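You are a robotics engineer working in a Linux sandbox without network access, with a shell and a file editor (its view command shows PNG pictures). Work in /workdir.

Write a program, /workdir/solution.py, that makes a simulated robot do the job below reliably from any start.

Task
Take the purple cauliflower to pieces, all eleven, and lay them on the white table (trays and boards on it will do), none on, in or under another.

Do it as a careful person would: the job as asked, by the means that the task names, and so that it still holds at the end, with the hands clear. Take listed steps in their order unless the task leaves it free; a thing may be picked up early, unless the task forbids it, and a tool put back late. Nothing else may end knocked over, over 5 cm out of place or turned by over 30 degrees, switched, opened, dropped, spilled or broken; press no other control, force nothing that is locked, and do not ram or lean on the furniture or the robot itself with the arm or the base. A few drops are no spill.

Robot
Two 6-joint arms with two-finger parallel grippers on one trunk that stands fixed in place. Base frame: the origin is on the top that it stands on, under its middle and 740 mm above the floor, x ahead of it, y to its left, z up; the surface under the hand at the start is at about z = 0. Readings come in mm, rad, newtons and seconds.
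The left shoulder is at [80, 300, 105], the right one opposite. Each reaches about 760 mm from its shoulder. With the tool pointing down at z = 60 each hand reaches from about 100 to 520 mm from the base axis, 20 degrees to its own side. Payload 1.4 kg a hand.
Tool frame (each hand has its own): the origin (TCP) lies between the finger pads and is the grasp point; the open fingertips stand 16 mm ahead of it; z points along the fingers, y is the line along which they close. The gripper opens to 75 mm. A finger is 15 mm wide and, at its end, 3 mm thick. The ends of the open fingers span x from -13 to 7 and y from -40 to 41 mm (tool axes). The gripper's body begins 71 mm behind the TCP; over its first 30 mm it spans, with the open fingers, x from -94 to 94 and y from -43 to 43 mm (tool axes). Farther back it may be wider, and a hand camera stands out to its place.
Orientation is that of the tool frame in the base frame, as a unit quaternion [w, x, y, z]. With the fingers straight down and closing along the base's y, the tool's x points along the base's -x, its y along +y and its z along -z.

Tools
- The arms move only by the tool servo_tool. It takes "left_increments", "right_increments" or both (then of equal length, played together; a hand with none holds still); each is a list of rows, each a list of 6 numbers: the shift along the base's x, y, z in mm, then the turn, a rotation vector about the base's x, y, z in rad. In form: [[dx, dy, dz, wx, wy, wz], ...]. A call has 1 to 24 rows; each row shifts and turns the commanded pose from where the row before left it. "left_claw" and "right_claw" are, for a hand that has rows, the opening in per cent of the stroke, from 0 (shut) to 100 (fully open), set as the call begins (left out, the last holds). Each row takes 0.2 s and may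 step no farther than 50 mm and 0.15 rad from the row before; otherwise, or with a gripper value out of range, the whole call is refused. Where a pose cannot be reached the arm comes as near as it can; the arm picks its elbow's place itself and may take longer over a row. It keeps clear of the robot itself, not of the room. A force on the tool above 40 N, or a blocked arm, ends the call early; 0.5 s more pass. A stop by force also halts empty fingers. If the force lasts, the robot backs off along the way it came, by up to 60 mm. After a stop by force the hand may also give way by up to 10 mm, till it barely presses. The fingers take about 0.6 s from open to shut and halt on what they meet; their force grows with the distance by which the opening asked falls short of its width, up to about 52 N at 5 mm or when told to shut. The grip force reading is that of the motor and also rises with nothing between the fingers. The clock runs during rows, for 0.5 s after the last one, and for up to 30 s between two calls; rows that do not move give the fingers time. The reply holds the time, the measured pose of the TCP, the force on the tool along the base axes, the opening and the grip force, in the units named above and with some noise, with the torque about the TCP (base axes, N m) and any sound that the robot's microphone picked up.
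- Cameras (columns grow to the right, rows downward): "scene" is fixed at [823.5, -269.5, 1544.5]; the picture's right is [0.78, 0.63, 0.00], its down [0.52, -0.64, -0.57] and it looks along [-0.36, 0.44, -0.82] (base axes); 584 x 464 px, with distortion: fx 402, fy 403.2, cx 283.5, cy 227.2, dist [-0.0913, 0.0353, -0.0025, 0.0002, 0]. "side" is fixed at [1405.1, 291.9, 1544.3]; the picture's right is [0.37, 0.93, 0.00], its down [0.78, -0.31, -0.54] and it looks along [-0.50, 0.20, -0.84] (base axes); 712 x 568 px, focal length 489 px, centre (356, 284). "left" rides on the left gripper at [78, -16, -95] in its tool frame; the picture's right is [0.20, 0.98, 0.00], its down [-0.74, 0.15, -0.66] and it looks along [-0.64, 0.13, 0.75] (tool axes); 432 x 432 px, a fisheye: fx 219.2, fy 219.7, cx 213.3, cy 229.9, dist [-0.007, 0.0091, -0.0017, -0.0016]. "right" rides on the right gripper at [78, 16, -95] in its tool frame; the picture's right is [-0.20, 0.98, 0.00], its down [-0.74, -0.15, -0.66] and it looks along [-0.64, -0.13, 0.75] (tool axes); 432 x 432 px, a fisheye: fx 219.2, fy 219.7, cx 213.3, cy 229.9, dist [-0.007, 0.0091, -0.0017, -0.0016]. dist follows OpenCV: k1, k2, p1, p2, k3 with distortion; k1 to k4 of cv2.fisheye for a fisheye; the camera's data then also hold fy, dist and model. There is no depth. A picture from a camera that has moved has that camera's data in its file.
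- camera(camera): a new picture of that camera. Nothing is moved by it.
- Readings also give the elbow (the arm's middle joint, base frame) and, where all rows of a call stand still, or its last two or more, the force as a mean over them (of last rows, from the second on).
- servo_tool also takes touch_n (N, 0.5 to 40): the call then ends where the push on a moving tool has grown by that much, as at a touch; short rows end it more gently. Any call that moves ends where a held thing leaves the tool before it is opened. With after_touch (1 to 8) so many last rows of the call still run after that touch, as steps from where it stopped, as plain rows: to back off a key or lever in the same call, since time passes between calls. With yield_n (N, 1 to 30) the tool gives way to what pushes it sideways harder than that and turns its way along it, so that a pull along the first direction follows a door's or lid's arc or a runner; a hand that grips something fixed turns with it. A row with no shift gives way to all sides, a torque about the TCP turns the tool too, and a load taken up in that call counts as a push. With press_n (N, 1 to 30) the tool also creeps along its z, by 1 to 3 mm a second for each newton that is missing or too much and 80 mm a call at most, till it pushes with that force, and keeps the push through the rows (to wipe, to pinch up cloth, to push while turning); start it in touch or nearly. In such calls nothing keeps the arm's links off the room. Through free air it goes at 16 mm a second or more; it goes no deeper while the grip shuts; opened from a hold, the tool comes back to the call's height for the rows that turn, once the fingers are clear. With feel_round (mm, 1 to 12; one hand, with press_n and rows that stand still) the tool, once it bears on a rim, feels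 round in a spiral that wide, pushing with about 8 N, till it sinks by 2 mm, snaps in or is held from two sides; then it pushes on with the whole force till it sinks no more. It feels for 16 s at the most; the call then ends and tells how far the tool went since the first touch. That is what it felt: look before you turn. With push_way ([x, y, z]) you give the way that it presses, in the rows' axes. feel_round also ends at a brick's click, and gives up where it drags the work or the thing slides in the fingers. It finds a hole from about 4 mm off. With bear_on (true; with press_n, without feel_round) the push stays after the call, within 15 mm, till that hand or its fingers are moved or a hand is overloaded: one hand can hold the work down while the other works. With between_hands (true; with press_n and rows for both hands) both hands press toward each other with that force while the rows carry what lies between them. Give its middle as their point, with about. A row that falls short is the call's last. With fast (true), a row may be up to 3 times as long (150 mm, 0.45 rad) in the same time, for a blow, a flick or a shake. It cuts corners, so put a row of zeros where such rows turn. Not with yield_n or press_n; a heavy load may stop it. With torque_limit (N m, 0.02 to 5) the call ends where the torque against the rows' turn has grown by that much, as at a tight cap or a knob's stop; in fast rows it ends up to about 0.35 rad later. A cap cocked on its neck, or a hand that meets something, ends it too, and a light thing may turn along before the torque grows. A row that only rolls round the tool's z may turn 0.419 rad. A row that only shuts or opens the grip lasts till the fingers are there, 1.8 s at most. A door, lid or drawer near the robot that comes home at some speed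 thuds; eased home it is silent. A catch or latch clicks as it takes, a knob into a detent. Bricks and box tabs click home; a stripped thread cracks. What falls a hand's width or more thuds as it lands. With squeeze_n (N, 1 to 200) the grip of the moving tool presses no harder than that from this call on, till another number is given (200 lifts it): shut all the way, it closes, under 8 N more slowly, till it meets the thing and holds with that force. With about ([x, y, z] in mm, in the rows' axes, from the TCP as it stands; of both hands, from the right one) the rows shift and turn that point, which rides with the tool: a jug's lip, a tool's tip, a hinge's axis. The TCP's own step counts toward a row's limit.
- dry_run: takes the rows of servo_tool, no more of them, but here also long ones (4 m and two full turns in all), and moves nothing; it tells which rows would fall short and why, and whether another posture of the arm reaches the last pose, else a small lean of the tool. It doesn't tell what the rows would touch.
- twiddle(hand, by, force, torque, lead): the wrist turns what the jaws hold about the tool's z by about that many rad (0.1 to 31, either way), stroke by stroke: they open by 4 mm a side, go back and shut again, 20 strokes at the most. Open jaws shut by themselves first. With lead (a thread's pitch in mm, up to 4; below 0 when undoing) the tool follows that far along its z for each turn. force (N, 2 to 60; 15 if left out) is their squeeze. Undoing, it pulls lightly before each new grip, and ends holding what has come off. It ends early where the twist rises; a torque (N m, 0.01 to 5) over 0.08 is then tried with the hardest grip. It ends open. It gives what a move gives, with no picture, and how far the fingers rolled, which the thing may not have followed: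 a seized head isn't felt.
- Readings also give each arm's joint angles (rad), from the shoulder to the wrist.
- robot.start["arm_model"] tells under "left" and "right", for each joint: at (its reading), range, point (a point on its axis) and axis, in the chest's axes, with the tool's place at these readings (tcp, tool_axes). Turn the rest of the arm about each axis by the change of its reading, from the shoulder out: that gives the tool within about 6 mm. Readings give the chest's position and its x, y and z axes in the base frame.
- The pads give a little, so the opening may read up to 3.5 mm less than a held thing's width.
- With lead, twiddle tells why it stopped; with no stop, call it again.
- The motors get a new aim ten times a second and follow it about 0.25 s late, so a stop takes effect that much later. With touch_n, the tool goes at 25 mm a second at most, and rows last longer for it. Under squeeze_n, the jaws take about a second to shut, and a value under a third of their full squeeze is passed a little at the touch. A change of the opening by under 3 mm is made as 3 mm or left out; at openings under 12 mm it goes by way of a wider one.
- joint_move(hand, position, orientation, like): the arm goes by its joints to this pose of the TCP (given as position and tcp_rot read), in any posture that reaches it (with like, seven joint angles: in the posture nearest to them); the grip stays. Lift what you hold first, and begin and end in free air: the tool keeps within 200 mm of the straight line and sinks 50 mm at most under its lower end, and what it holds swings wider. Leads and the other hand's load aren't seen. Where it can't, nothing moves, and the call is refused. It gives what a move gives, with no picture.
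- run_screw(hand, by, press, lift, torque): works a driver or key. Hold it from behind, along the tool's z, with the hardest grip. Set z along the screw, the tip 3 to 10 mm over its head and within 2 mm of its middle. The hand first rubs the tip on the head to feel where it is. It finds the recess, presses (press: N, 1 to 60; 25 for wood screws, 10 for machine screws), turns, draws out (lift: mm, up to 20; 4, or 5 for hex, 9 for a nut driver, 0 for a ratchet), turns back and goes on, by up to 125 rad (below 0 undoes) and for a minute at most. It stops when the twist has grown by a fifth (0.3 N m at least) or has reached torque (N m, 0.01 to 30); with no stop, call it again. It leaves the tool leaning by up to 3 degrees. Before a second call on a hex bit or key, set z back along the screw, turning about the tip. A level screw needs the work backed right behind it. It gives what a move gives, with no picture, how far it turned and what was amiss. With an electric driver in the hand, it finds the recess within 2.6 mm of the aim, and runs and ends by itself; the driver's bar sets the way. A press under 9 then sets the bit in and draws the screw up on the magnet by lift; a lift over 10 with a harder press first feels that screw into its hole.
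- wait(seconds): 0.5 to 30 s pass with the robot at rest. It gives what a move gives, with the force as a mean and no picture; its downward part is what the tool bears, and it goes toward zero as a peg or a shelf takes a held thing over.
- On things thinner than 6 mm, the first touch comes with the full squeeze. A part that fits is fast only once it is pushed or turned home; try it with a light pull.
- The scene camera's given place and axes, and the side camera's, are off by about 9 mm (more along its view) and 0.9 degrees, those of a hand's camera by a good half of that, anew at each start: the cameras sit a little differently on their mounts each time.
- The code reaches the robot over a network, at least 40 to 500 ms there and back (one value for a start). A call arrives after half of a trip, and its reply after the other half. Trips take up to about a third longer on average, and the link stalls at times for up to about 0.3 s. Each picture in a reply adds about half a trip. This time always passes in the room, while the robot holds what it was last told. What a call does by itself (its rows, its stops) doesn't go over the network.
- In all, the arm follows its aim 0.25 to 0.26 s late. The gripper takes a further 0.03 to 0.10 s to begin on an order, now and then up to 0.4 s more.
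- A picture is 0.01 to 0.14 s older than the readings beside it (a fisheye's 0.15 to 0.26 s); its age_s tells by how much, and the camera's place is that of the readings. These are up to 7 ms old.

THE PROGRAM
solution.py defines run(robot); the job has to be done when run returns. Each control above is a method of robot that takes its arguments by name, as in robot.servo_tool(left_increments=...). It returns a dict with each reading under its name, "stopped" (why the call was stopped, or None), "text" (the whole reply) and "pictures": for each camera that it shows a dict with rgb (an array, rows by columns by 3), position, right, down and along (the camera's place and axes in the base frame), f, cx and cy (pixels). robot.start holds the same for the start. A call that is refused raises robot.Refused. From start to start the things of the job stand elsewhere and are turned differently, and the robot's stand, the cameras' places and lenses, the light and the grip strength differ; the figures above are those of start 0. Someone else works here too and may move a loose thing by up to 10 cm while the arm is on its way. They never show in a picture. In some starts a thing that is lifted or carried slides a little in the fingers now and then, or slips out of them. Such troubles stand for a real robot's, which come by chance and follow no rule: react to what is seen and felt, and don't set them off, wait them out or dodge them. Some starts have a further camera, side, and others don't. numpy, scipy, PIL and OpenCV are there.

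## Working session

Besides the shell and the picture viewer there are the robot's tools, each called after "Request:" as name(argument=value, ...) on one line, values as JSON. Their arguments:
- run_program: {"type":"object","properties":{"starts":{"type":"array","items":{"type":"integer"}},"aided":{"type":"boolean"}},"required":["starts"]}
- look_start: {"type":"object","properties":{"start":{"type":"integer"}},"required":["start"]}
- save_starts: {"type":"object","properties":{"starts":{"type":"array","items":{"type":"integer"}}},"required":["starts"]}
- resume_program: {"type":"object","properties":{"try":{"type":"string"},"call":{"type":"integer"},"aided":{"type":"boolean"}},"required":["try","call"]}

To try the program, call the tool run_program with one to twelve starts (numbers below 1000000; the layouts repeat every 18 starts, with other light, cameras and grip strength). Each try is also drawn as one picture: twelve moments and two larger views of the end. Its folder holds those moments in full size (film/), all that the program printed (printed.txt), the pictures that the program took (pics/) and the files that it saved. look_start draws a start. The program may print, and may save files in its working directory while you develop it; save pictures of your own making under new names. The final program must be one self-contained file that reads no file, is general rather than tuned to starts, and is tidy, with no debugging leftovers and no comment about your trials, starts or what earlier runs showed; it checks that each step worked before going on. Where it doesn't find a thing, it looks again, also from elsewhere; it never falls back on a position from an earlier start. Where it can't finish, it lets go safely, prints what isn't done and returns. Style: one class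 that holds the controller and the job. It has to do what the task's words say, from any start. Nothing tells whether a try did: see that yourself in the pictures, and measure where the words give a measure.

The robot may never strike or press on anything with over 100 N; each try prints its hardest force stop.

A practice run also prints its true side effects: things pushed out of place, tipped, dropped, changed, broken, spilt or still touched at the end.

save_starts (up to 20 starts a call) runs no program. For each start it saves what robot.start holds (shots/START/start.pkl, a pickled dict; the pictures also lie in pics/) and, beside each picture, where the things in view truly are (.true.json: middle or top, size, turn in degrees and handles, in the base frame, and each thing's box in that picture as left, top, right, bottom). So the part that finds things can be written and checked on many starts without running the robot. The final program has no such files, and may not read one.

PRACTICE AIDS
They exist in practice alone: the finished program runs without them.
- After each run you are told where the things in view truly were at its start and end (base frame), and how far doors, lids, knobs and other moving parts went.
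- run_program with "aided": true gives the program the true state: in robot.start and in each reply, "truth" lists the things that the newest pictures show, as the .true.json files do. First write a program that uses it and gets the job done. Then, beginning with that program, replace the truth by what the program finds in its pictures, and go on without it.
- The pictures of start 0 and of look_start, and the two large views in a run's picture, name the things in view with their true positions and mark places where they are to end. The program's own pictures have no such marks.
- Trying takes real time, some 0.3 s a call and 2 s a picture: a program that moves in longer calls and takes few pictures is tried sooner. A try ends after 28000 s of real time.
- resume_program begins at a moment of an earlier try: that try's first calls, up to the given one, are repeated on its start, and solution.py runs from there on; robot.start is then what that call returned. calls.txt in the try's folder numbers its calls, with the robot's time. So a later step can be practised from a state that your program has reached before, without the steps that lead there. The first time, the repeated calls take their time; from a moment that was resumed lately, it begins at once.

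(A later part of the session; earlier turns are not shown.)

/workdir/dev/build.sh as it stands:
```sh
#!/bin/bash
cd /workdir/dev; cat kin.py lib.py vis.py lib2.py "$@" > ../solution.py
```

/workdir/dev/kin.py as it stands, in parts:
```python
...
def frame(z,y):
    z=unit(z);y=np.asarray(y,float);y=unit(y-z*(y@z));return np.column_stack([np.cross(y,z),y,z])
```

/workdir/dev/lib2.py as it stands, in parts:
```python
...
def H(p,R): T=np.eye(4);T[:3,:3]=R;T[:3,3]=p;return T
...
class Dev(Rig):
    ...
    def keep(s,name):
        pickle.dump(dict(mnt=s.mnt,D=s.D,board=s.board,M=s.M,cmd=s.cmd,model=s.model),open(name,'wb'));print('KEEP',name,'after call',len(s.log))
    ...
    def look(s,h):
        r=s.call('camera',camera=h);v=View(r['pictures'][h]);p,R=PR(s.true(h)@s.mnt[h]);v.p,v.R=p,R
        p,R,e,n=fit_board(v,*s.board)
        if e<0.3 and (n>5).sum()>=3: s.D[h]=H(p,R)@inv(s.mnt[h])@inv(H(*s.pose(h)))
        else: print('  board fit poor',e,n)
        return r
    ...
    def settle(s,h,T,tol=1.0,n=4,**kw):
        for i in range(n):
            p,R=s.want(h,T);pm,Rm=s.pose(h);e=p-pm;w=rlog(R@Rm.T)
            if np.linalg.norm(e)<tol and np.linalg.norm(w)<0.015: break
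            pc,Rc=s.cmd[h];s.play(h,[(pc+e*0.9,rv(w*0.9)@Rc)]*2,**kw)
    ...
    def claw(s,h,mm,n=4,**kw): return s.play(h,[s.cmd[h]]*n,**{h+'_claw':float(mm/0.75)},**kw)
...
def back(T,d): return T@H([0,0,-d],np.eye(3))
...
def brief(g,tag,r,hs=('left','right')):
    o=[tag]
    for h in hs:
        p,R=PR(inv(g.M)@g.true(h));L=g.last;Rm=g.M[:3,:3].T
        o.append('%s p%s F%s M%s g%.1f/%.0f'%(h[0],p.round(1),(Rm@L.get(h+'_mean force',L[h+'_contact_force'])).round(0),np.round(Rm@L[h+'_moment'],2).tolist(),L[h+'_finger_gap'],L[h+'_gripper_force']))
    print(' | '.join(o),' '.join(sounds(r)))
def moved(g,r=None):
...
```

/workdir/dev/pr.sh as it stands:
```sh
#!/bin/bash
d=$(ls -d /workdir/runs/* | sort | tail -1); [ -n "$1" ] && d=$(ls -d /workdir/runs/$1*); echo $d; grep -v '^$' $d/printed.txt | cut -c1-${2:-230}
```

View /workdir/tmp/m.png

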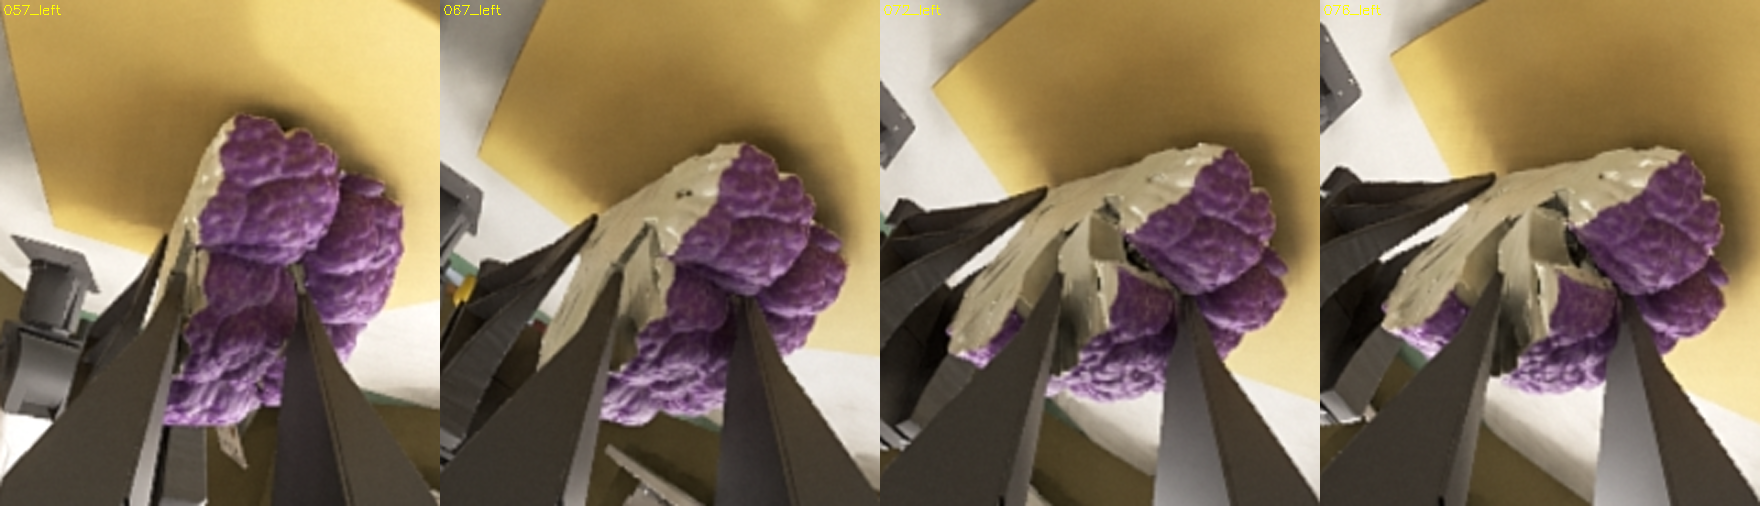

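```bash
cd /workdir/dev; cat > e7.py <<'EOF'
def run(robot):
    g=Dev(robot,'/workdir/dev/s_B8.pkl');M=g.M
    h='left'
    r=g.claw('right',0,4,squeeze_n=200)
    r=g.claw(h,40,4);g.look(h)
    G=M@H([66,-20,57],frame([-1,0,-1],[0,-1,0]))
    for d in(6,0,-6,-12,-18,-24):
        g.settle(h,back(G,d),n=2);r=g.look(h);brief(g,'open %d'%d,r);moved(g,r)
        r=g.claw(h,0,7,squeeze_n=10);brief(g,'  shut',r)
        r=g.claw(h,40,4)
        if np.linalg.norm(g.last['left_contact_force'])>12: break
    g.keep('/workdir/dev/s_B2.pkl')
    print('\n'*2500)
EOF
./build.sh e7.py
```

```text
(no output)
```

Request:
resume_program(try="008_start4", call=37, aided=true)

```text
start 4: the program ran to its end; ended at 90 s after 18 calls; force stops 0; side effects: cf core is still touched; floret p2 is still touched; floret p3 is still touched; floret p5 is still touched; picture: runs/013_start4/film.png
truly, at the start (base frame, mm): white table top [345.0, -31.0, 0.0], turned 90.0 degrees; purple cauliflower middle [179.0, -9.0, 31.0], turned 85.0 degrees; purple floret middle [184.0, 53.0, 30.0], turned 85.0 degrees; purple floret middle [184.0, 41.0, 55.0], turned 85.0 degrees; purple floret middle [207.0, 39.0, 33.0], turned 85.0 degrees; purple floret middle [181.0, 16.0, 71.0], turned 85.0 degrees; purple floret middle [205.0, 17.0, 56.0], turned 85.0 degrees; purple floret middle [220.0, 12.0, 32.0], turned 85.0 degrees; purple floret middle [186.0, -12.0, 67.0], turned 85.0 degrees; purple floret middle [213.0, -13.0, 38.0], turned 85.0 degrees; purple floret middle [180.0, -29.0, 55.0], turned 85.0 degrees; purple floret middle [199.0, -30.0, 35.0], turned 85.0 degrees; yellow parts board middle [198.0, 10.0, 6.0], turned -95.0 degrees
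truly, at the end (base frame, mm): white table top [345.0, -31.0, 0.0], turned 90.0 degrees; purple cauliflower middle [183.0, -3.0, 32.0], turned 86.0 degrees; purple floret middle [187.0, 59.0, 30.0], turned 86.0 degrees; purple floret middle [188.0, 48.0, 55.0], turned 86.0 degrees; purple floret middle [211.0, 45.0, 33.0], turned 86.0 degrees; purple floret middle [186.0, 22.0, 71.0], turned 86.0 degrees; purple floret middle [210.0, 24.0, 56.0], turned 86.0 degrees; purple floret middle [224.0, 19.0, 32.0], turned 86.0 degrees; purple floret middle [191.0, -6.0, 67.0], turned 86.0 degrees; purple floret middle [217.0, -6.0, 38.0], turned 86.0 degrees; purple floret middle [185.0, -23.0, 55.0], turned 86.0 degrees; purple floret middle [204.0, -24.0, 34.0], turned 86.0 degrees; yellow parts board middle [199.0, 10.0, 6.0], turned -95.0 degrees
```

```bash
cd /workdir; dev/pr.sh
```

```text
/workdir/runs/013_start4
open 6 | l p[ 68.1 -21.8  59. ] F[ 1. -0.  1.] M[-0.05, -0.01, 0.04] g39.8/1 | r p[-49.9 -11.3  18.5] F[-2.  0.  2.] M[-0.04, -0.01, 0.01] g20.4/53 taken
   core [  1. -20.  20.] 87.0 1 10 odd: []
  shut | l p[ 68.2 -21.1  59.5] F[-1. -1.  0.] M[-0.03, -0.02, 0.04] g33.7/8 | r p[-49.9 -11.2  18.5] F[-1.  1.  1.] M[-0.1, -0.05, 0.0] g20.4/53 
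open 0 | l p[ 67.4 -20.8  59.8] F[-1. -1.  1.] M[0.01, -0.05, 0.0] g39.8/1 | r p[-49.8 -11.   18.5] F[-1.  1.  1.] M[-0.12, 0.01, 0.01] g20.4/53 taken
   core [  1. -20.  20.] 87.0 1 10 odd: []
  shut | l p[ 67.3 -20.5  59.6] F[ 2. -0.  3.] M[-0.03, 0.01, -0.01] g33.0/9 | r p[-49.8 -11.   18.5] F[-2.  0.  1.] M[-0.1, 0.0, 0.03] g20.4/53 
open -6 | l p[ 66.8 -21.6  56.6] F[ 0. -0.  1.] M[-0.18, -0.11, 0.18] g39.8/0 | r p[-50.2 -11.1  18.4] F[-1.  0.  1.] M[-0.21, -0.05, -0.17] g20.1/52 taken
   core [  1. -20.  20.] 87.0 1 10 odd: []
  shut | l p[ 66.  -21.9  55.8] F[11.  1. 13.] M[-0.15, -0.06, 0.12] g37.7/6 | r p[-50.9 -11.3  18.5] F[-5.  1.  6.] M[-0.23, -0.01, -0.1] g20.1/52 
KEEP /workdir/dev/s_B2.pkl after call 18
```

```bash
cd /workdir; ls; ls dev runs; cat dev/kin.py dev/lib.py
```

```text
dev
pics
runs
shots
solution.py
start0
tmp
dev:
an1.py
an2.py
an3.py
an4.py
an5.py
build.sh
e1.py
e2.py
e3.py
e4.py
e5.py
e6.py
e7.py
kin.py
lib.py
lib2.py
mont.py
pr.sh
s_B.pkl
s_B2.pkl
s_B8.pkl
s_D.pkl
s_hold.pkl
s_hold7.pkl
st1.py
stereo.pkl
t1.py
views4.pkl
vis.py

runs:
002_start4
003_start4
004_start4
005_start7
006_start4
007_start4
008_start4
009_start4
010_start4
011_start4
012_start4
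013_start4
import numpy as np
from scipy.spatial.transform import Rotation as Rot
def rv(v): return Rot.from_rotvec(v).as_matrix()
def q2R(q): return Rot.from_quat([q[1],q[2],q[3],q[0]]).as_matrix()
def R2q(R):
    q=Rot.from_matrix(R).as_quat(); return [float(q[3]),float(q[0]),float(q[1]),float(q[2])]
def rlog(R): return Rot.from_matrix(R).as_rotvec()
def unit(v):
    v=np.asarray(v,float); return v/np.linalg.norm(v)
def skew(a): return np.array([[0,-a[2],a[1]],[a[2],0,-a[0]],[-a[1],a[0],0]])
J=[0,1,3,4,5,6]
class Arm:
    def __init__(s,m,chest):
        s.at=np.array(m['at'])[J]; s.rng=np.array(m['range'])[J]
        s.pt=np.array(m['point'])[J]+chest; s.ax=np.array([unit(m['axis'][j]) for j in J])
        s.tcp=np.array(m['tcp'])+chest; s.R0=np.array(m['tool_axes']).T
        u,_,v=np.linalg.svd(s.R0); s.R0=u@v
        s.K=[skew(a) for a in s.ax]; s.K2=[k@k for k in s.K]
    def fk(s,q,full=False):
        R=np.eye(3);t=np.zeros(3);P=[];A=[]
        for i in range(6):
            P.append(R@s.pt[i]+t);A.append(R@s.ax[i])
            d=q[i]-s.at[i]
            r=np.eye(3)+np.sin(d)*s.K[i]+(1-np.cos(d))*s.K2[i]
            t=t+R@(s.pt[i]-r@s.pt[i]);R=R@r
        p=R@s.tcp+t;Rt=R@s.R0
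        return (p,Rt,np.array(P),np.array(A)) if full else (p,Rt)
    def ik(s,p,R,q0,it=60):
        q=np.array(q0,float)
        for _ in range(it):
            pp,RR,P,A=s.fk(q,True)
            e=np.r_[p-pp,200*rlog(R@RR.T)]
            if np.linalg.norm(e)<0.05: break
            Jm=np.vstack([np.cross(A,pp-P).T,200*A.T])
            dq=np.linalg.solve(Jm.T@Jm+25*np.eye(6),Jm.T@e)
            dq*=min(1,0.4/np.abs(dq).max())
            q=np.clip(q+dq,s.rng[:,0],s.rng[:,1])
        return q,np.linalg.norm(e)
def frame(z,y):
    z=unit(z);y=np.asarray(y,float);y=unit(y-z*(y@z));return np.column_stack([np.cross(y,z),y,z])
import pickle, time, os, sys
class Rig:
    def __init__(s,robot):
        s.r=robot; s.last=robot.start; s.log=[]
        st=robot.start
        s.arm={h:Arm(MODEL[h] if 'arm_model' not in st else st['arm_model'][h],np.array([0,0,105.])) for h in('left','right')}
        s.cmd={h:s.pose(h) for h in s.arm}
    def pose(s,h): return np.array(s.last[h+'_position'],float),q2R(s.last[h+'_tcp_rot'])
    def q(s,h): return np.array(s.last[h+'_joint angles'])[J]
    def call(s,name,**kw):
        r=getattr(s.r,name)(**kw)
        if 'left_position' in r or 'right_position' in r: s.last={**s.last,**r}
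        s.log.append((name,kw,{k:v for k,v in r.items()},{h:s.cmd[h] for h in s.cmd}))
        return r
    def rows(s,h,poses):
        out=[];p0,R0=s.cmd[h]
        for p,R in poses:
            out.append([float(x) for x in np.r_[p-p0,rlog(R@R0.T)]]);p0,R0=p,R
        return out
    def play(s,h,poses,**kw):
        out=[];p0,R0=s.cmd[h]
        for p,R in poses:
            w=rlog(R@R0.T);n=int(max(1,np.ceil(np.linalg.norm(p-p0)/48),np.ceil(np.linalg.norm(w)/0.145)))
            out+=[(p0+(p-p0)*k/n,rv(w*k/n)@R0) for k in range(1,n+1)];p0,R0=p,R
        poses=out
        for i in range(0,len(poses),24):
            ch=poses[i:i+24]
            rows=s.rows(h,ch); s.cmd[h]=ch[-1]
            r=s.call('servo_tool',**{h+'_increments':rows},**kw)
            if r['stopped']:
                print('STOP',r['text']); s.cmd[h]=s.pose(h); return r
        return r
    def line(s,h,p,R=None,step=30,turn=0.12,hold=0,**kw):
        p0,R0=s.cmd[h];R=R0 if R is None else R;p=np.array(p,float)
        w=rlog(R@R0.T);n=int(max(1,np.ceil(np.linalg.norm(p-p0)/step),np.ceil(np.linalg.norm(w)/turn)))
        return s.play(h,[(p0+(p-p0)*k/n,rv(w*k/n)@R0) for k in range(1,n+1)]+[(p,R)]*hold,**kw)
    def jgo(s,h,p,R,hold=2,**kw):
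        a=s.arm[h];q0,_=a.ik(*s.cmd[h],s.q(h));q1,e=a.ik(np.array(p,float),R,q0)
        if e>1: q1,e=a.ik(np.array(p,float),R,a.at)
        if e>1: raise RuntimeError('unreachable %s %s %s'%(h,p,e))
        n=1
        while True:
            ps=[a.fk(q0+(q1-q0)*k/n) for k in range(n+1)]
            if all(np.linalg.norm(b[0]-c[0])<40 and np.linalg.norm(rlog(b[1]@c[1].T))<0.13 for b,c in zip(ps,ps[1:])):break
            n+=1
        return s.play(h,ps[1:]+[ps[-1]]*hold,**kw)
    def show(s,h,tag=''):
        p,R=s.pose(h);pc,Rc=s.cmd[h];L=s.last
        print(tag,h,'t',L['time'],'p',np.round(p,1),'err',np.round(p-pc,1),'rot err',np.round(np.degrees(rlog(R@Rc.T)),1),'F',L[h+'_contact_force'],'M',L[h+'_moment'],'gap',L[h+'_finger_gap'],'gf',L[h+'_gripper_force'])
    def save(s,name='log.pkl'): pickle.dump(s.log,open(name,'wb'))
CAM={'left':(np.array([78,-16,-95.]),np.array([[0.2,0.98,0],[-0.74,0.15,-0.66],[-0.64,0.13,0.75]]).T),
     'right':(np.array([78,16,-95.]),np.array([[-0.2,0.98,0],[-0.74,-0.15,-0.66],[-0.64,-0.13,0.75]]).T)}
DOWN=np.diag([-1,1,-1.])
def truth_of(r,name): return [t for t in r['truth'] if t['name']==name] if isinstance(r['truth'],list) else [t for t in r['truth']['things'] if t['name']==name]
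def campose(h,eye,at,up):
    """tool pose that puts the camera at eye looking at 'at' with picture-up near 'up'"""
    z=unit(np.array(at,float)-eye);d=-np.array(up,float);d=unit(d-z*(d@z));x=np.cross(d,z)
    Rc=np.column_stack([x,d,z]);t,C=CAM[h];u,_,v=np.linalg.svd(C);C=u@v
    R=Rc@C.T
    return np.array(eye,float)-R@t,R
def Zr(a): return rv([0,0,np.radians(a)])
```

```bash
cd /workdir; cat dev/vis.py dev/lib2.py dev/build.sh dev/pr.sh dev/mont.py
```

```text
import cv2
from scipy.optimize import least_squares
from scipy import ndimage as ndi
class View:
    def __init__(s,pic):
        s.rgb=np.asarray(pic['rgb']); s.p=np.array(pic['position'],float)
        u,_,v=np.linalg.svd(np.column_stack([pic['right'],pic['down'],pic['along']])); s.R=u@v
        s.f=np.array([pic['f'],pic.get('fy',pic['f'])]); s.c=np.array([pic['cx'],pic['cy']])
        s.model=pic.get('model'); s.d=np.array(pic.get('dist',np.zeros(5)),float)
    def pix(s,Pc):
        if s.model=='fisheye':
            r=np.hypot(Pc[...,0],Pc[...,1])+1e-9; t=np.arctan2(r,Pc[...,2]); t2=np.minimum(t*t,2.0); k=s.d
            return Pc[...,:2]*(t*(1+t2*(k[0]+t2*(k[1]+t2*(k[2]+t2*k[3]))))/r)[...,None]*s.f+s.c
        x=Pc[...,0]/Pc[...,2];y=Pc[...,1]/Pc[...,2];r2=x*x+y*y;k=s.d
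        g=1+r2*(k[0]+r2*(k[1]+r2*k[4]))
        return np.stack([x*g+2*k[2]*x*y+k[3]*(r2+2*x*x),y*g+k[2]*(r2+2*y*y)+2*k[3]*x*y],-1)*s.f+s.c
    def proj(s,P,p=None,R=None):
        p=s.p if p is None else p;R=s.R if R is None else R
        return s.pix((np.asarray(P,float)-p)@R)
    def ray(s,uv):
        m=(np.asarray(uv,float)-s.c)/s.f
        if s.model=='fisheye':
            td=np.hypot(m[...,0],m[...,1])+1e-9;t=td.copy();k=s.d
            for _ in range(6):
                t2=np.minimum(t*t,2.0);t=td/(1+t2*(k[0]+t2*(k[1]+t2*(k[2]+t2*k[3]))))
            return np.concatenate([m*(np.sin(t)/td)[...,None],np.cos(t)[...,None]],-1)
        x=m.copy()
        for _ in range(6):
            h=np.concatenate([x,np.ones_like(x[...,:1])],-1);x=x+m-(s.pix(h)-s.c)/s.f
        h=np.concatenate([x,np.ones_like(x[...,:1])],-1);return h/np.linalg.norm(h,axis=-1,keepdims=True)
def samp(img,uv):
    sh=uv.shape[:-1];m=uv.reshape(-1,2).astype(np.float32);out=[]
    for i in range(0,len(m),30000):
        k=m[i:i+30000];o=cv2.remap(img,k[None,:,0],k[None,:,1],cv2.INTER_LINEAR,borderMode=cv2.BORDER_CONSTANT,borderValue=0)[0];out.append(o)
    return np.concatenate(out).reshape(sh+img.shape[2:])
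def yellowness(rgb):
    f=rgb.astype(np.float32);r,g,b=f[...,0],f[...,1],f[...,2]
    return (np.minimum(r,g*1.15)-b)/(np.maximum(r,g)+15)
def purpleness(rgb):
    f=rgb.astype(np.float32);r,g,b=f[...,0],f[...,1],f[...,2]
    return (np.minimum(r,b)-g)/(np.maximum(r,b)+15)
def board_outline(eye,bc,Rb,n=40):
    """silhouette edges of the board box seen from eye: points + outward dirs (world)"""
    e=Rb.T@(eye-bc);P=[];T=[];N=[]
    for ax,sg in((0,1),(0,-1),(1,1),(1,-1)):
        hw=(120,100);t=np.linspace(-0.93,0.93,n)*hw[1-ax]
        p=np.zeros((n,3));p[:,ax]=sg*hw[ax];p[:,1-ax]=t;p[:,2]=-6 if sg*e[ax]>hw[ax] else 6
        d=np.zeros(3);d[1-ax]=1;o=np.zeros(3);o[ax]=sg;o[2]=p[0,2]/6*0.01
        P.append(p);T.append(np.tile(d,(n,1)));N.append(np.tile(o,(n,1)))
    return np.vstack(P)@Rb.T+bc,np.vstack(T)@Rb.T,np.vstack(N)@Rb.T
def fit_board(v,bc,Rb,p=None,R=None,ranges=(30,15,8,4,3)):
    p=v.p.copy() if p is None else p;R=v.R.copy() if R is None else R
    Y=yellowness(v.rgb);G=v.rgb.min(2).astype(np.float32)
    for rg in ranges:
        P,T,N=board_outline(p,bc,Rb)
        uv=v.proj(P,p,R);t=v.proj(P+T,p,R)-uv;t/=np.linalg.norm(t,axis=1,keepdims=True);n=np.c_[-t[:,1],t[:,0]]
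        n*=np.sign(((uv-v.proj(bc,p,R))*n).sum(1))[:,None]
        s=np.arange(-rg-3,rg+3.01,0.5);S=uv[:,None]+n[:,None]*s[None,:,None]
        y=samp(Y,S);gr=samp(G,S)
        d=y[:,:-4]-y[:,4:];k=d.argmax(1);i=np.arange(len(k))
        lo=np.clip(k-4,0,len(s)-1);hi=np.clip(k+8,0,len(s)-1)
        ok=(d[i,k]>0.08)&(y[i,lo]>0.2)&(y[i,hi]<0.2)&(y[i,hi]>-0.12)&(gr[i,hi]>100)&(k>0)&(k<d.shape[1]-1)
        kk=np.clip(k,1,d.shape[1]-2);a,b,c=d[i,kk-1],d[i,kk],d[i,kk+1]
        off=s[kk+2]+0.5*np.clip(0.5*(a-c)/(a-2*b+c-1e-9),-1,1)
        tg=(uv+n*off[:,None])[ok];Po=P[ok];no=n[ok];p0,R0=p,R
        def res(x):
            pp=p0+x[:3];RR=rv(x[3:]/100)@R0
            return np.r_[((v.proj(Po,pp,RR)-tg)*no).sum(1),(pp-v.p)/15,rlog(RR@v.R.T)/0.1]
        r=least_squares(res,np.zeros(6),loss='soft_l1',f_scale=max(0.5,rg/8));p=p0+r.x[:3];R=rv(r.x[3:]/100)@R0
    return p,R,np.median(np.abs(r.fun[:-6])) if ok.sum() else 9,ok.reshape(4,-1).sum(1)
def find_tips(v,h,gap=75.):
    """pixel of both fingertip apexes (against a light background)"""
    t,C=CAM[h];u,_,w=np.linalg.svd(C);C=u@w
    g=cv2.GaussianBlur(v.rgb.astype(np.float32).mean(2),(0,0),0.5);out=[]
    for sg in(-1,1):
        P=np.array([7,sg*(gap/2+1),16.]);uv=v.proj(P,t,C);base=v.proj(P+[0,sg*5,-30],t,C)
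        d=unit(uv-base);n=np.array([-d[1],d[0]])
        a=np.arange(-45,30,0.25);b=np.arange(-32,32.1,0.25)
        S=samp(g,uv+a[:,None,None]*d+b[None,:,None]*n)
        bg=np.percentile(S[-120:],60);fg=np.percentile(S[:80],8)
        m=S<(bg+fg)/2
        lab,k=ndi.label(m);l=np.bincount(lab[:40].ravel(),minlength=k+1);l[0]=0;m=lab==l.argmax()
        top=np.where(m.any(1))[0].max()
        bg=np.median(S[min(top+8,len(a)-2):top+24,max(0,int(np.where(m[top])[0].mean())-20):int(np.where(m[top])[0].mean())+20])
        fg=np.percentile(S[max(0,top-60):top][m[max(0,top-60):top]],25)
        m=S<(bg+fg)/2
        lab,k=ndi.label(m);l=np.bincount(lab[max(0,top-60):top-20].ravel(),minlength=k+1);l[0]=0;m=lab==l.argmax()
        top=np.where(m.any(1))[0].max()
        c=np.where(m[top-6:top+1])[1].mean()
        out.append(uv+a[top]*d+np.interp(c,np.arange(len(b)),b)*n)
    return np.array(out)
def mount(v,h,gap=75.,tip=(7,1.3,16)):
    t,C=CAM[h];u,_,w=np.linalg.svd(C);C=u@w
    uv=find_tips(v,h,gap);P=np.array([[tip[0],sg*(gap/2+tip[1]),tip[2]] for sg in(-1,1)])
    r=least_squares(lambda x:np.r_[(v.proj(P,t+x[:3],rv(np.radians(x[3:]))@C)-uv).ravel()/0.4,x[:3]/6,x[3:]/0.4],np.zeros(6))
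    return t+r.x[:3],rv(np.radians(r.x[3:]))@C,r.x,np.abs(r.fun[:4]).max()*0.4
np.set_printoptions(suppress=True,precision=1,linewidth=200)
def H(p,R): T=np.eye(4);T[:3,:3]=R;T[:3,3]=p;return T
def PR(T): return T[:3,3].copy(),T[:3,:3].copy()
inv=np.linalg.inv
class Dev(Rig):
    def __init__(s,robot,state=None):
        if state: 
            S=pickle.load(open(state,'rb')); robot.start.setdefault('arm_model',S['model'])
        Rig.__init__(s,robot); s.model=robot.start['arm_model']
        if state:
            s.mnt,s.D,s.board,s.M=S['mnt'],S['D'],S['board'],S['M']; s.cmd=S['cmd']; return
        s.mnt={h:H(*mount(View(robot.start['pictures'][h]),h)[:2]) for h in s.arm}
        s.D={h:np.eye(4) for h in s.arm}
        b=truth_of(robot.start,'yellow parts board')[0];s.board=(np.array(b['centre']),Zr(b['yaw']+180))
        s.M=H(s.board[0]+[0,0,6],s.board[1])@H([-20.6,37.4,0],np.eye(3))
    def keep(s,name):
        pickle.dump(dict(mnt=s.mnt,D=s.D,board=s.board,M=s.M,cmd=s.cmd,model=s.model),open(name,'wb'));print('KEEP',name,'after call',len(s.log))
    def true(s,h): return s.D[h]@H(*s.pose(h))
    def look(s,h):
        r=s.call('camera',camera=h);v=View(r['pictures'][h]);p,R=PR(s.true(h)@s.mnt[h]);v.p,v.R=p,R
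        p,R,e,n=fit_board(v,*s.board)
        if e<0.3 and (n>5).sum()>=3: s.D[h]=H(p,R)@inv(s.mnt[h])@inv(H(*s.pose(h)))
        else: print('  board fit poor',e,n)
        return r
    def want(s,h,T): return PR(inv(s.D[h])@T)
    def tgo(s,h,T,**kw): return s.jgo(h,*s.want(h,T),**kw)
    def tline(s,h,T,**kw): return s.line(h,*s.want(h,T),**kw)
    def settle(s,h,T,tol=1.0,n=4,**kw):
        for i in range(n):
            p,R=s.want(h,T);pm,Rm=s.pose(h);e=p-pm;w=rlog(R@Rm.T)
            if np.linalg.norm(e)<tol and np.linalg.norm(w)<0.015: break
            pc,Rc=s.cmd[h];s.play(h,[(pc+e*0.9,rv(w*0.9)@Rc)]*2,**kw)
    def shift(s,h,T0,T1,n,hold=0,**kw):
        """move the command by the rigid motion that takes T0 to T1 (true frame)"""
        p0,R0=s.want(h,T0);p1,R1=s.want(h,T1);pc,Rc=s.cmd[h];w=rlog(R1@R0.T)
        ps=[(pc+(p1-p0)*k/n,rv(w*k/n)@Rc) for k in range(1,n+1)]
        return s.play(h,ps+ps[-1:]*hold,**kw)
    def claw(s,h,mm,n=4,**kw): return s.play(h,[s.cmd[h]]*n,**{h+'_claw':float(mm/0.75)},**kw)
    def inM(s,h,tag=''):
        p,R=PR(inv(s.M)@s.true(h));L=s.last;Rm=s.M[:3,:3]
        print(tag,h,'t',L['time'],'inM',p,'z',np.round(R[:,2],2).tolist(),'y',np.round(R[:,1],2).tolist(),'F',Rm.T@L.get(h+'_mean force',L[h+'_contact_force']),'M',np.round(Rm.T@L[h+'_moment'],2).tolist(),'gap',L[h+'_finger_gap'],'gf',L[h+'_gripper_force'])
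    def things(s,r=None):
        r=r or s.last;o=[]
        for t in r['truth']:
            if 'purple' in t['name']: o.append((inv(s.M)@np.r_[t['centre'],1])[:3].round().astype(int).tolist()+[round(t['yaw']),t.get('tilt')])
        print('   ',o)
def sounds(r): return [l for l in r['text'].split('\n') if not l.startswith(('left','right','chest','time'))]
def back(T,d): return T@H([0,0,-d],np.eye(3))
def about(pt,w): return H(pt,np.eye(3))@H([0,0,0],rv(w))@H(-np.array(pt,float),np.eye(3))
def Mtruth(r):
    c=truth_of(r,'purple cauliflower')[0];return H(c['centre'],Zr(c['yaw']))@H([0,19.5,-19.5],np.eye(3))
def approach(g,h,G,claw,d0=45,steps=3):
    g.tgo(h,back(G,d0),**{h+'_claw':claw/0.75});g.look(h);g.settle(h,back(G,d0),n=2)
    g.shift(h,back(G,d0),back(G,12),5,hold=2);g.look(h);g.settle(h,back(G,12));g.inM(h,'above')
    for k in range(steps):
        g.shift(h,back(G,4),G,1,hold=2);g.inM(h,'down')
def brief(g,tag,r,hs=('left','right')):
    o=[tag]
    for h in hs:
        p,R=PR(inv(g.M)@g.true(h));L=g.last;Rm=g.M[:3,:3].T
        o.append('%s p%s F%s M%s g%.1f/%.0f'%(h[0],p.round(1),(Rm@L.get(h+'_mean force',L[h+'_contact_force'])).round(0),np.round(Rm@L[h+'_moment'],2).tolist(),L[h+'_finger_gap'],L[h+'_gripper_force']))
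    print(' | '.join(o),' '.join(sounds(r)))
def moved(g,r=None):
    r=r or g.last;o=[]
    c=truth_of(r,'purple cauliflower')
    fl=truth_of(r,'purple floret')
    ref=c[0] if c else fl[0]
    odd=[(np.round((inv(g.M)@np.r_[t['centre'],1])[:3]).astype(int).tolist(),t['yaw'],t['tilt']) for t in fl if abs(t['yaw']-ref['yaw'])>1.5 or abs(t['tilt']-ref['tilt'])>1.5]
    print('   core' if c else '   fl0',(inv(g.M)@np.r_[ref['centre'],1])[:3].round(),ref['yaw'],ref['tilt'],len(fl),'odd:',odd);return
    NOM=dict(A=(62,-19,18),B=(51,-21,43),C=(50,-44,21),D=(25,-20,59),E=(28.5,-44,44),F=(24.5,-59,20),G=(-2,-27,55),H=(-1,-54,26),I=(-19.5,-23,43),J=(-19,-42,23))
    c=truth_of(r,'purple cauliflower')[0];k=[]
    for t in truth_of(r,'purple floret'):
        p=(inv(M)@np.r_[t['centre'],1])[:3];n=min(NOM,key=lambda n:np.linalg.norm(p-NOM[n]))
        if np.linalg.norm(p-NOM[n])>3 or abs(t['yaw']-c['yaw'])>2.5 or abs(t['tilt']-c['tilt'])>2.5: o.append((n,p.round().tolist(),t['yaw'],t['tilt']))
        else: k.append(n)
    print('   core',(inv(g.M)@np.r_[c['centre'],1])[:3].round(),c['yaw'],c['tilt'],''.join(k),o)
def both(g,moves,n=2,hold=2,**kw):
    """moves: {hand: (dp, dw)} in base axes, added to the command"""
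    a={}
    for h,(dp,dw) in moves.items():
        a[h+'_increments']=[[float(x) for x in np.r_[dp,dw]/n]]*n+[[0.]*6]*hold
        g.cmd[h]=(g.cmd[h][0]+dp,rv(dw)@g.cmd[h][1])
    return g.call('servo_tool',**a,**kw)
Z3=np.zeros(3)
#!/bin/bash
cd /workdir/dev; cat kin.py lib.py vis.py lib2.py "$@" > ../solution.py
#!/bin/bash
d=$(ls -d /workdir/runs/* | sort | tail -1); [ -n "$1" ] && d=$(ls -d /workdir/runs/$1*); echo $d; grep -v '^$' $d/printed.txt | cut -c1-${2:-230}
import sys,cv2,numpy as np,os
def mont(files,out,cols=4,scale=1.0,crop=None):
    ims=[]
    for f in files:
        im=cv2.imread(f) if isinstance(f,str) else f
        if crop: im=im[crop[1]:crop[3],crop[0]:crop[2]]
        im=cv2.resize(im,None,fx=scale,fy=scale,interpolation=cv2.INTER_CUBIC if scale>1 else cv2.INTER_AREA)
        if isinstance(f,str): cv2.putText(im,os.path.basename(f)[:-4],(3,14),0,0.45,(0,255,255),1)
        ims.append(im)
    H=max(i.shape[0] for i in ims);W=max(i.shape[1] for i in ims)
    ims=[cv2.copyMakeBorder(i,0,H-i.shape[0],0,W-i.shape[1],0) for i in ims]
    while len(ims)%cols: ims.append(np.zeros_like(ims[0]))
    cv2.imwrite(out,np.vstack([np.hstack(ims[i:i+cols]) for i in range(0,len(ims),cols)]))
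if __name__=='__main__':
    mont(sys.argv[4:],sys.argv[1],int(sys.argv[2]),float(sys.argv[3]))
```

```bash
cd /workdir; for i in 3 4 5 6 7; do echo "--- e$i"; cat dev/e$i.py; done; ls shots/4 shots/4/pics; cat shots/4/pics/*scene.true.json | head -c 3000
```

```text
--- e3
def run(robot):
    g=Rig(robot)
    for h in('left','right'): g.line(h,[330,g.cmd[h][0][1],60],hold=2)
    for c in (100,66,33,0,100):
        z=[[0]*6]*6
        g.call('servo_tool',left_increments=z,right_increments=z,left_claw=c,right_claw=c)
        for h in('left','right'):
            g.show(h,str(c)); g.call('camera',camera=h)
    g.jgo('left',[350,110,90],DOWN)
    eye=np.array([340,-130,150.]);best=None
    for roll in range(-180,180,15):
        up=rv(np.array([0,1,0.])*np.radians(roll))@np.array([0,0,1.])
        p,R=campose('right',eye,np.array([370,110,150.])-up*80,up)
        q,e=g.arm['right'].ik(p,R,g.arm['right'].at)
        if e<1 and p[2]>70:
            c=np.abs(q-g.arm['right'].at).sum()
            if best is None or c<best[0]: best=(c,p,R)
    print(best)
    g.jgo('right',best[1],best[2])
    for yaw,p in ((0,[350,130,90]),(-45,[360,130,90]),(-90,[380,150,90]),(45,[360,130,90]),(80,[380,130,90])):
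        g.jgo('left',p,Zr(yaw)@DOWN);g.show('left');g.show('right')
        g.call('camera',camera='right')
    g.save()
--- e4
def run(robot):
    g=Dev(robot);M=g.M
    a=np.radians(47)
    G=M@H([-44,-13,20],frame([np.cos(a),0,-np.sin(a)],[0,1,0]))
    h='right'
    g.tgo(h,H([0,0,50],np.eye(3))@back(G,25),right_claw=50);g.look(h);g.inM(h)
    g.tline(h,back(G,25),hold=2);g.look(h);g.settle(h,back(G,25));g.look(h);g.inM(h);g.settle(h,back(G,25));g.inM(h)
    g.shift(h,back(G,25),G,6,hold=2);g.inM(h);g.settle(h,G,n=2);g.look(h);g.inM(h,'at stem');g.things()
    r=g.claw(h,0,8,squeeze_n=25);g.inM(h,'closed');r=g.look(h);g.things(r);g.inM(h)
    g.keep('/workdir/dev/s_hold.pkl')
    h='left'
    G=M@H([26,-20,81],frame([0,0,-1],[0,-1,0]))
    for s in(1,-1):
        T=G@H([0,0,0],Zr(0 if s>0 else 180));print(np.degrees(g.arm[h].ik(*PR(T),g.arm[h].at)[0]),g.arm[h].ik(*PR(T),g.arm[h].at)[1])
    g.tgo(h,back(G,50),left_claw=64);g.look(h);g.settle(h,back(G,50));g.look(h);g.inM(h);g.settle(h,back(G,50))
    g.shift(h,back(G,50),back(G,10),5,hold=2);g.settle(h,back(G,10));g.look(h);g.inM(h,'above')
    g.settle(h,back(G,10));g.inM(h,'above')
    for k in range(4):
        g.shift(h,back(G,10),back(G,6),1,hold=2);g.inM(h,'down')
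    g.look(h);g.inM(h);g.things()
    g.claw(h,0,8,squeeze_n=25);g.inM(h,'closed');g.look(h);g.things();g.look('right')
    g.keep('/workdir/dev/s_D.pkl')
    T=g.true(h);piv=(M@[20,-10,33,1])[:3]
    for k in range(10):
        T1=about(piv,M[:3,0]*np.radians(-4))@T
        r=g.shift(h,T,T1,2,hold=2);T=T1;g.inM(h,'bend %d'%k);g.inM('right','       ');print(sounds(r));(g.things() if k%3==2 else 0)
        if k%3==2: g.call('camera',camera='left');g.call('camera',camera='right')
    g.save();print('\n'*400)
--- e5
def run(robot):
    g=Dev(robot,'/workdir/dev/s_hold7.pkl');M=g.M=Mtruth(robot.start)
    h='left'
    G=M@H([66,-21,57],frame([-1,0,-1],[0,-1,0]))
    g.line(h,[330,200,150])
    approach(g,h,G,50,steps=4)
    g.look(h);g.inM(h);g.things()
    g.claw(h,0,8,squeeze_n=25);g.inM(h,'closed');g.look(h);g.things();g.look('right')
    g.keep('/workdir/dev/s_B.pkl')
    T=g.true(h);piv=(M@[32,-10,22,1])[:3]
    for k in range(10):
        T1=about(piv,M[:3,:3]@unit([1,0,-1])*np.radians(-4))@T
        r=g.shift(h,T,T1,2,hold=2);T=T1;g.inM(h,'bend %d'%k);g.inM('right','       ');print(sounds(r));(g.things() if k%3==2 else 0)
        if k%3==2: g.call('camera',camera='left')
    g.save();print('\n'*2500)
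--- e6
def run(robot):
    g=Dev(robot,'/workdir/dev/s_B8.pkl');M=g.M
    h='left'
    r=g.claw('right',0,4,squeeze_n=200)
    u=-g.true(h)[:3,2]
    r=both(g,{'left':(u*8,Z3)});brief(g,'pull',r);R0=g.pose(h)[1]
    for k in range(14):
        r=both(g,{'left':(Z3,u*0.08)});brief(g,'twist %d %.0f'%(k,np.degrees(rlog(g.pose(h)[1]@R0.T)@u)),r)
        if k%3==2: moved(g,g.call('camera',camera='left'))
        if r['stopped'] or r['left_finger_gap']<8: break
    moved(g,g.call('camera',camera='left'))
    print('\n'*2500)
--- e7
def run(robot):
    g=Dev(robot,'/workdir/dev/s_B8.pkl');M=g.M
    h='left'
    r=g.claw('right',0,4,squeeze_n=200)
    r=g.claw(h,40,4);g.look(h)
    G=M@H([66,-20,57],frame([-1,0,-1],[0,-1,0]))
    for d in(6,0,-6,-12,-18,-24):
        g.settle(h,back(G,d),n=2);r=g.look(h);brief(g,'open %d'%d,r);moved(g,r)
        r=g.claw(h,0,7,squeeze_n=10);brief(g,'  shut',r)
        r=g.claw(h,40,4)
        if np.linalg.norm(g.last['left_contact_force'])>12: break
    g.keep('/workdir/dev/s_B2.pkl')
    print('\n'*2500)
shots/4:
pics
start.pkl

shots/4/pics:
000_left.json
000_left.png
000_left.true.json
000_right.json
000_right.png
000_right.true.json
000_scene.json
000_scene.png
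000_scene.true.json
000_side.json
000_side.png
000_side.true.json
{"time_s": 0.0, "things": [{"name": "white table", "top": [345.0, -31.0, 0.0], "size": [1193.0, 780.0], "yaw": 90.0}, {"name": "purple cauliflower", "centre": [179.0, -9.0, 31.0], "size": [92.0, 39.0, 39.0], "yaw": 85.0, "tilt": 0, "foot_top_z": [12.0, 51.0], "box": [362, 343, 370, 353]}, {"name": "purple floret", "centre": [184.0, 53.0, 30.0], "size": [46.0, 38.0, 35.0], "yaw": 85.0, "tilt": 0, "foot_top_z": [12.0, 47.0]}, {"name": "purple floret", "centre": [184.0, 41.0, 55.0], "size": [48.0, 42.0, 50.0], "yaw": 85.0, "tilt": 0, "foot_top_z": [30.0, 80.0], "box": [388, 326, 397, 339]}, {"name": "purple floret", "centre": [207.0, 39.0, 33.0], "size": [48.0, 50.0, 42.0], "yaw": 85.0, "tilt": 0, "foot_top_z": [12.0, 55.0], "box": [395, 338, 400, 351]}, {"name": "purple floret", "centre": [181.0, 16.0, 71.0], "size": [45.0, 40.0, 56.0], "yaw": 85.0, "tilt": 0, "foot_top_z": [43.0, 99.0], "box": [377, 327, 391, 340]}, {"name": "purple floret", "centre": [205.0, 17.0, 56.0], "size": [47.0, 52.0, 52.0], "yaw": 85.0, "tilt": 0, "foot_top_z": [30.0, 82.0], "box": [385, 337, 396, 350]}, {"name": "purple floret", "centre": [220.0, 12.0, 32.0], "size": [42.0, 56.0, 40.0], "yaw": 85.0, "tilt": 0, "foot_top_z": [12.0, 52.0], "box": [384, 346, 396, 361]}, {"name": "purple floret", "centre": [186.0, -12.0, 67.0], "size": [33.0, 53.0, 57.0], "yaw": 85.0, "tilt": 0, "foot_top_z": [39.0, 96.0], "box": [371, 331, 387, 349]}, {"name": "purple floret", "centre": [213.0, -13.0, 38.0], "size": [33.0, 54.0, 52.0], "yaw": 85.0, "tilt": 0, "foot_top_z": [12.0, 64.0], "box": [378, 347, 390, 362]}, {"name": "purple floret", "centre": [180.0, -29.0, 55.0], "size": [31.0, 44.0, 49.0], "yaw": 85.0, "tilt": 0, "foot_top_z": [30.0, 79.0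], "box": [366, 335, 378, 350]}, {"name": "purple floret", "centre": [199.0, -30.0, 35.0], "size": [31.0, 50.0, 45.0], "yaw": 85.0, "tilt": 0, "foot_top_z": [12.0, 57.0], "box": [369, 347, 380, 361]}, {"name": "yellow parts board", "centre": [198.0, 10.0, 6.0], "size": [240.0, 200.0, 12.0], "yaw": -95.0, "tilt": 0, "foot_top_z": [0.0, 12.0], "box": [338, 311, 430, 391]}]}
```

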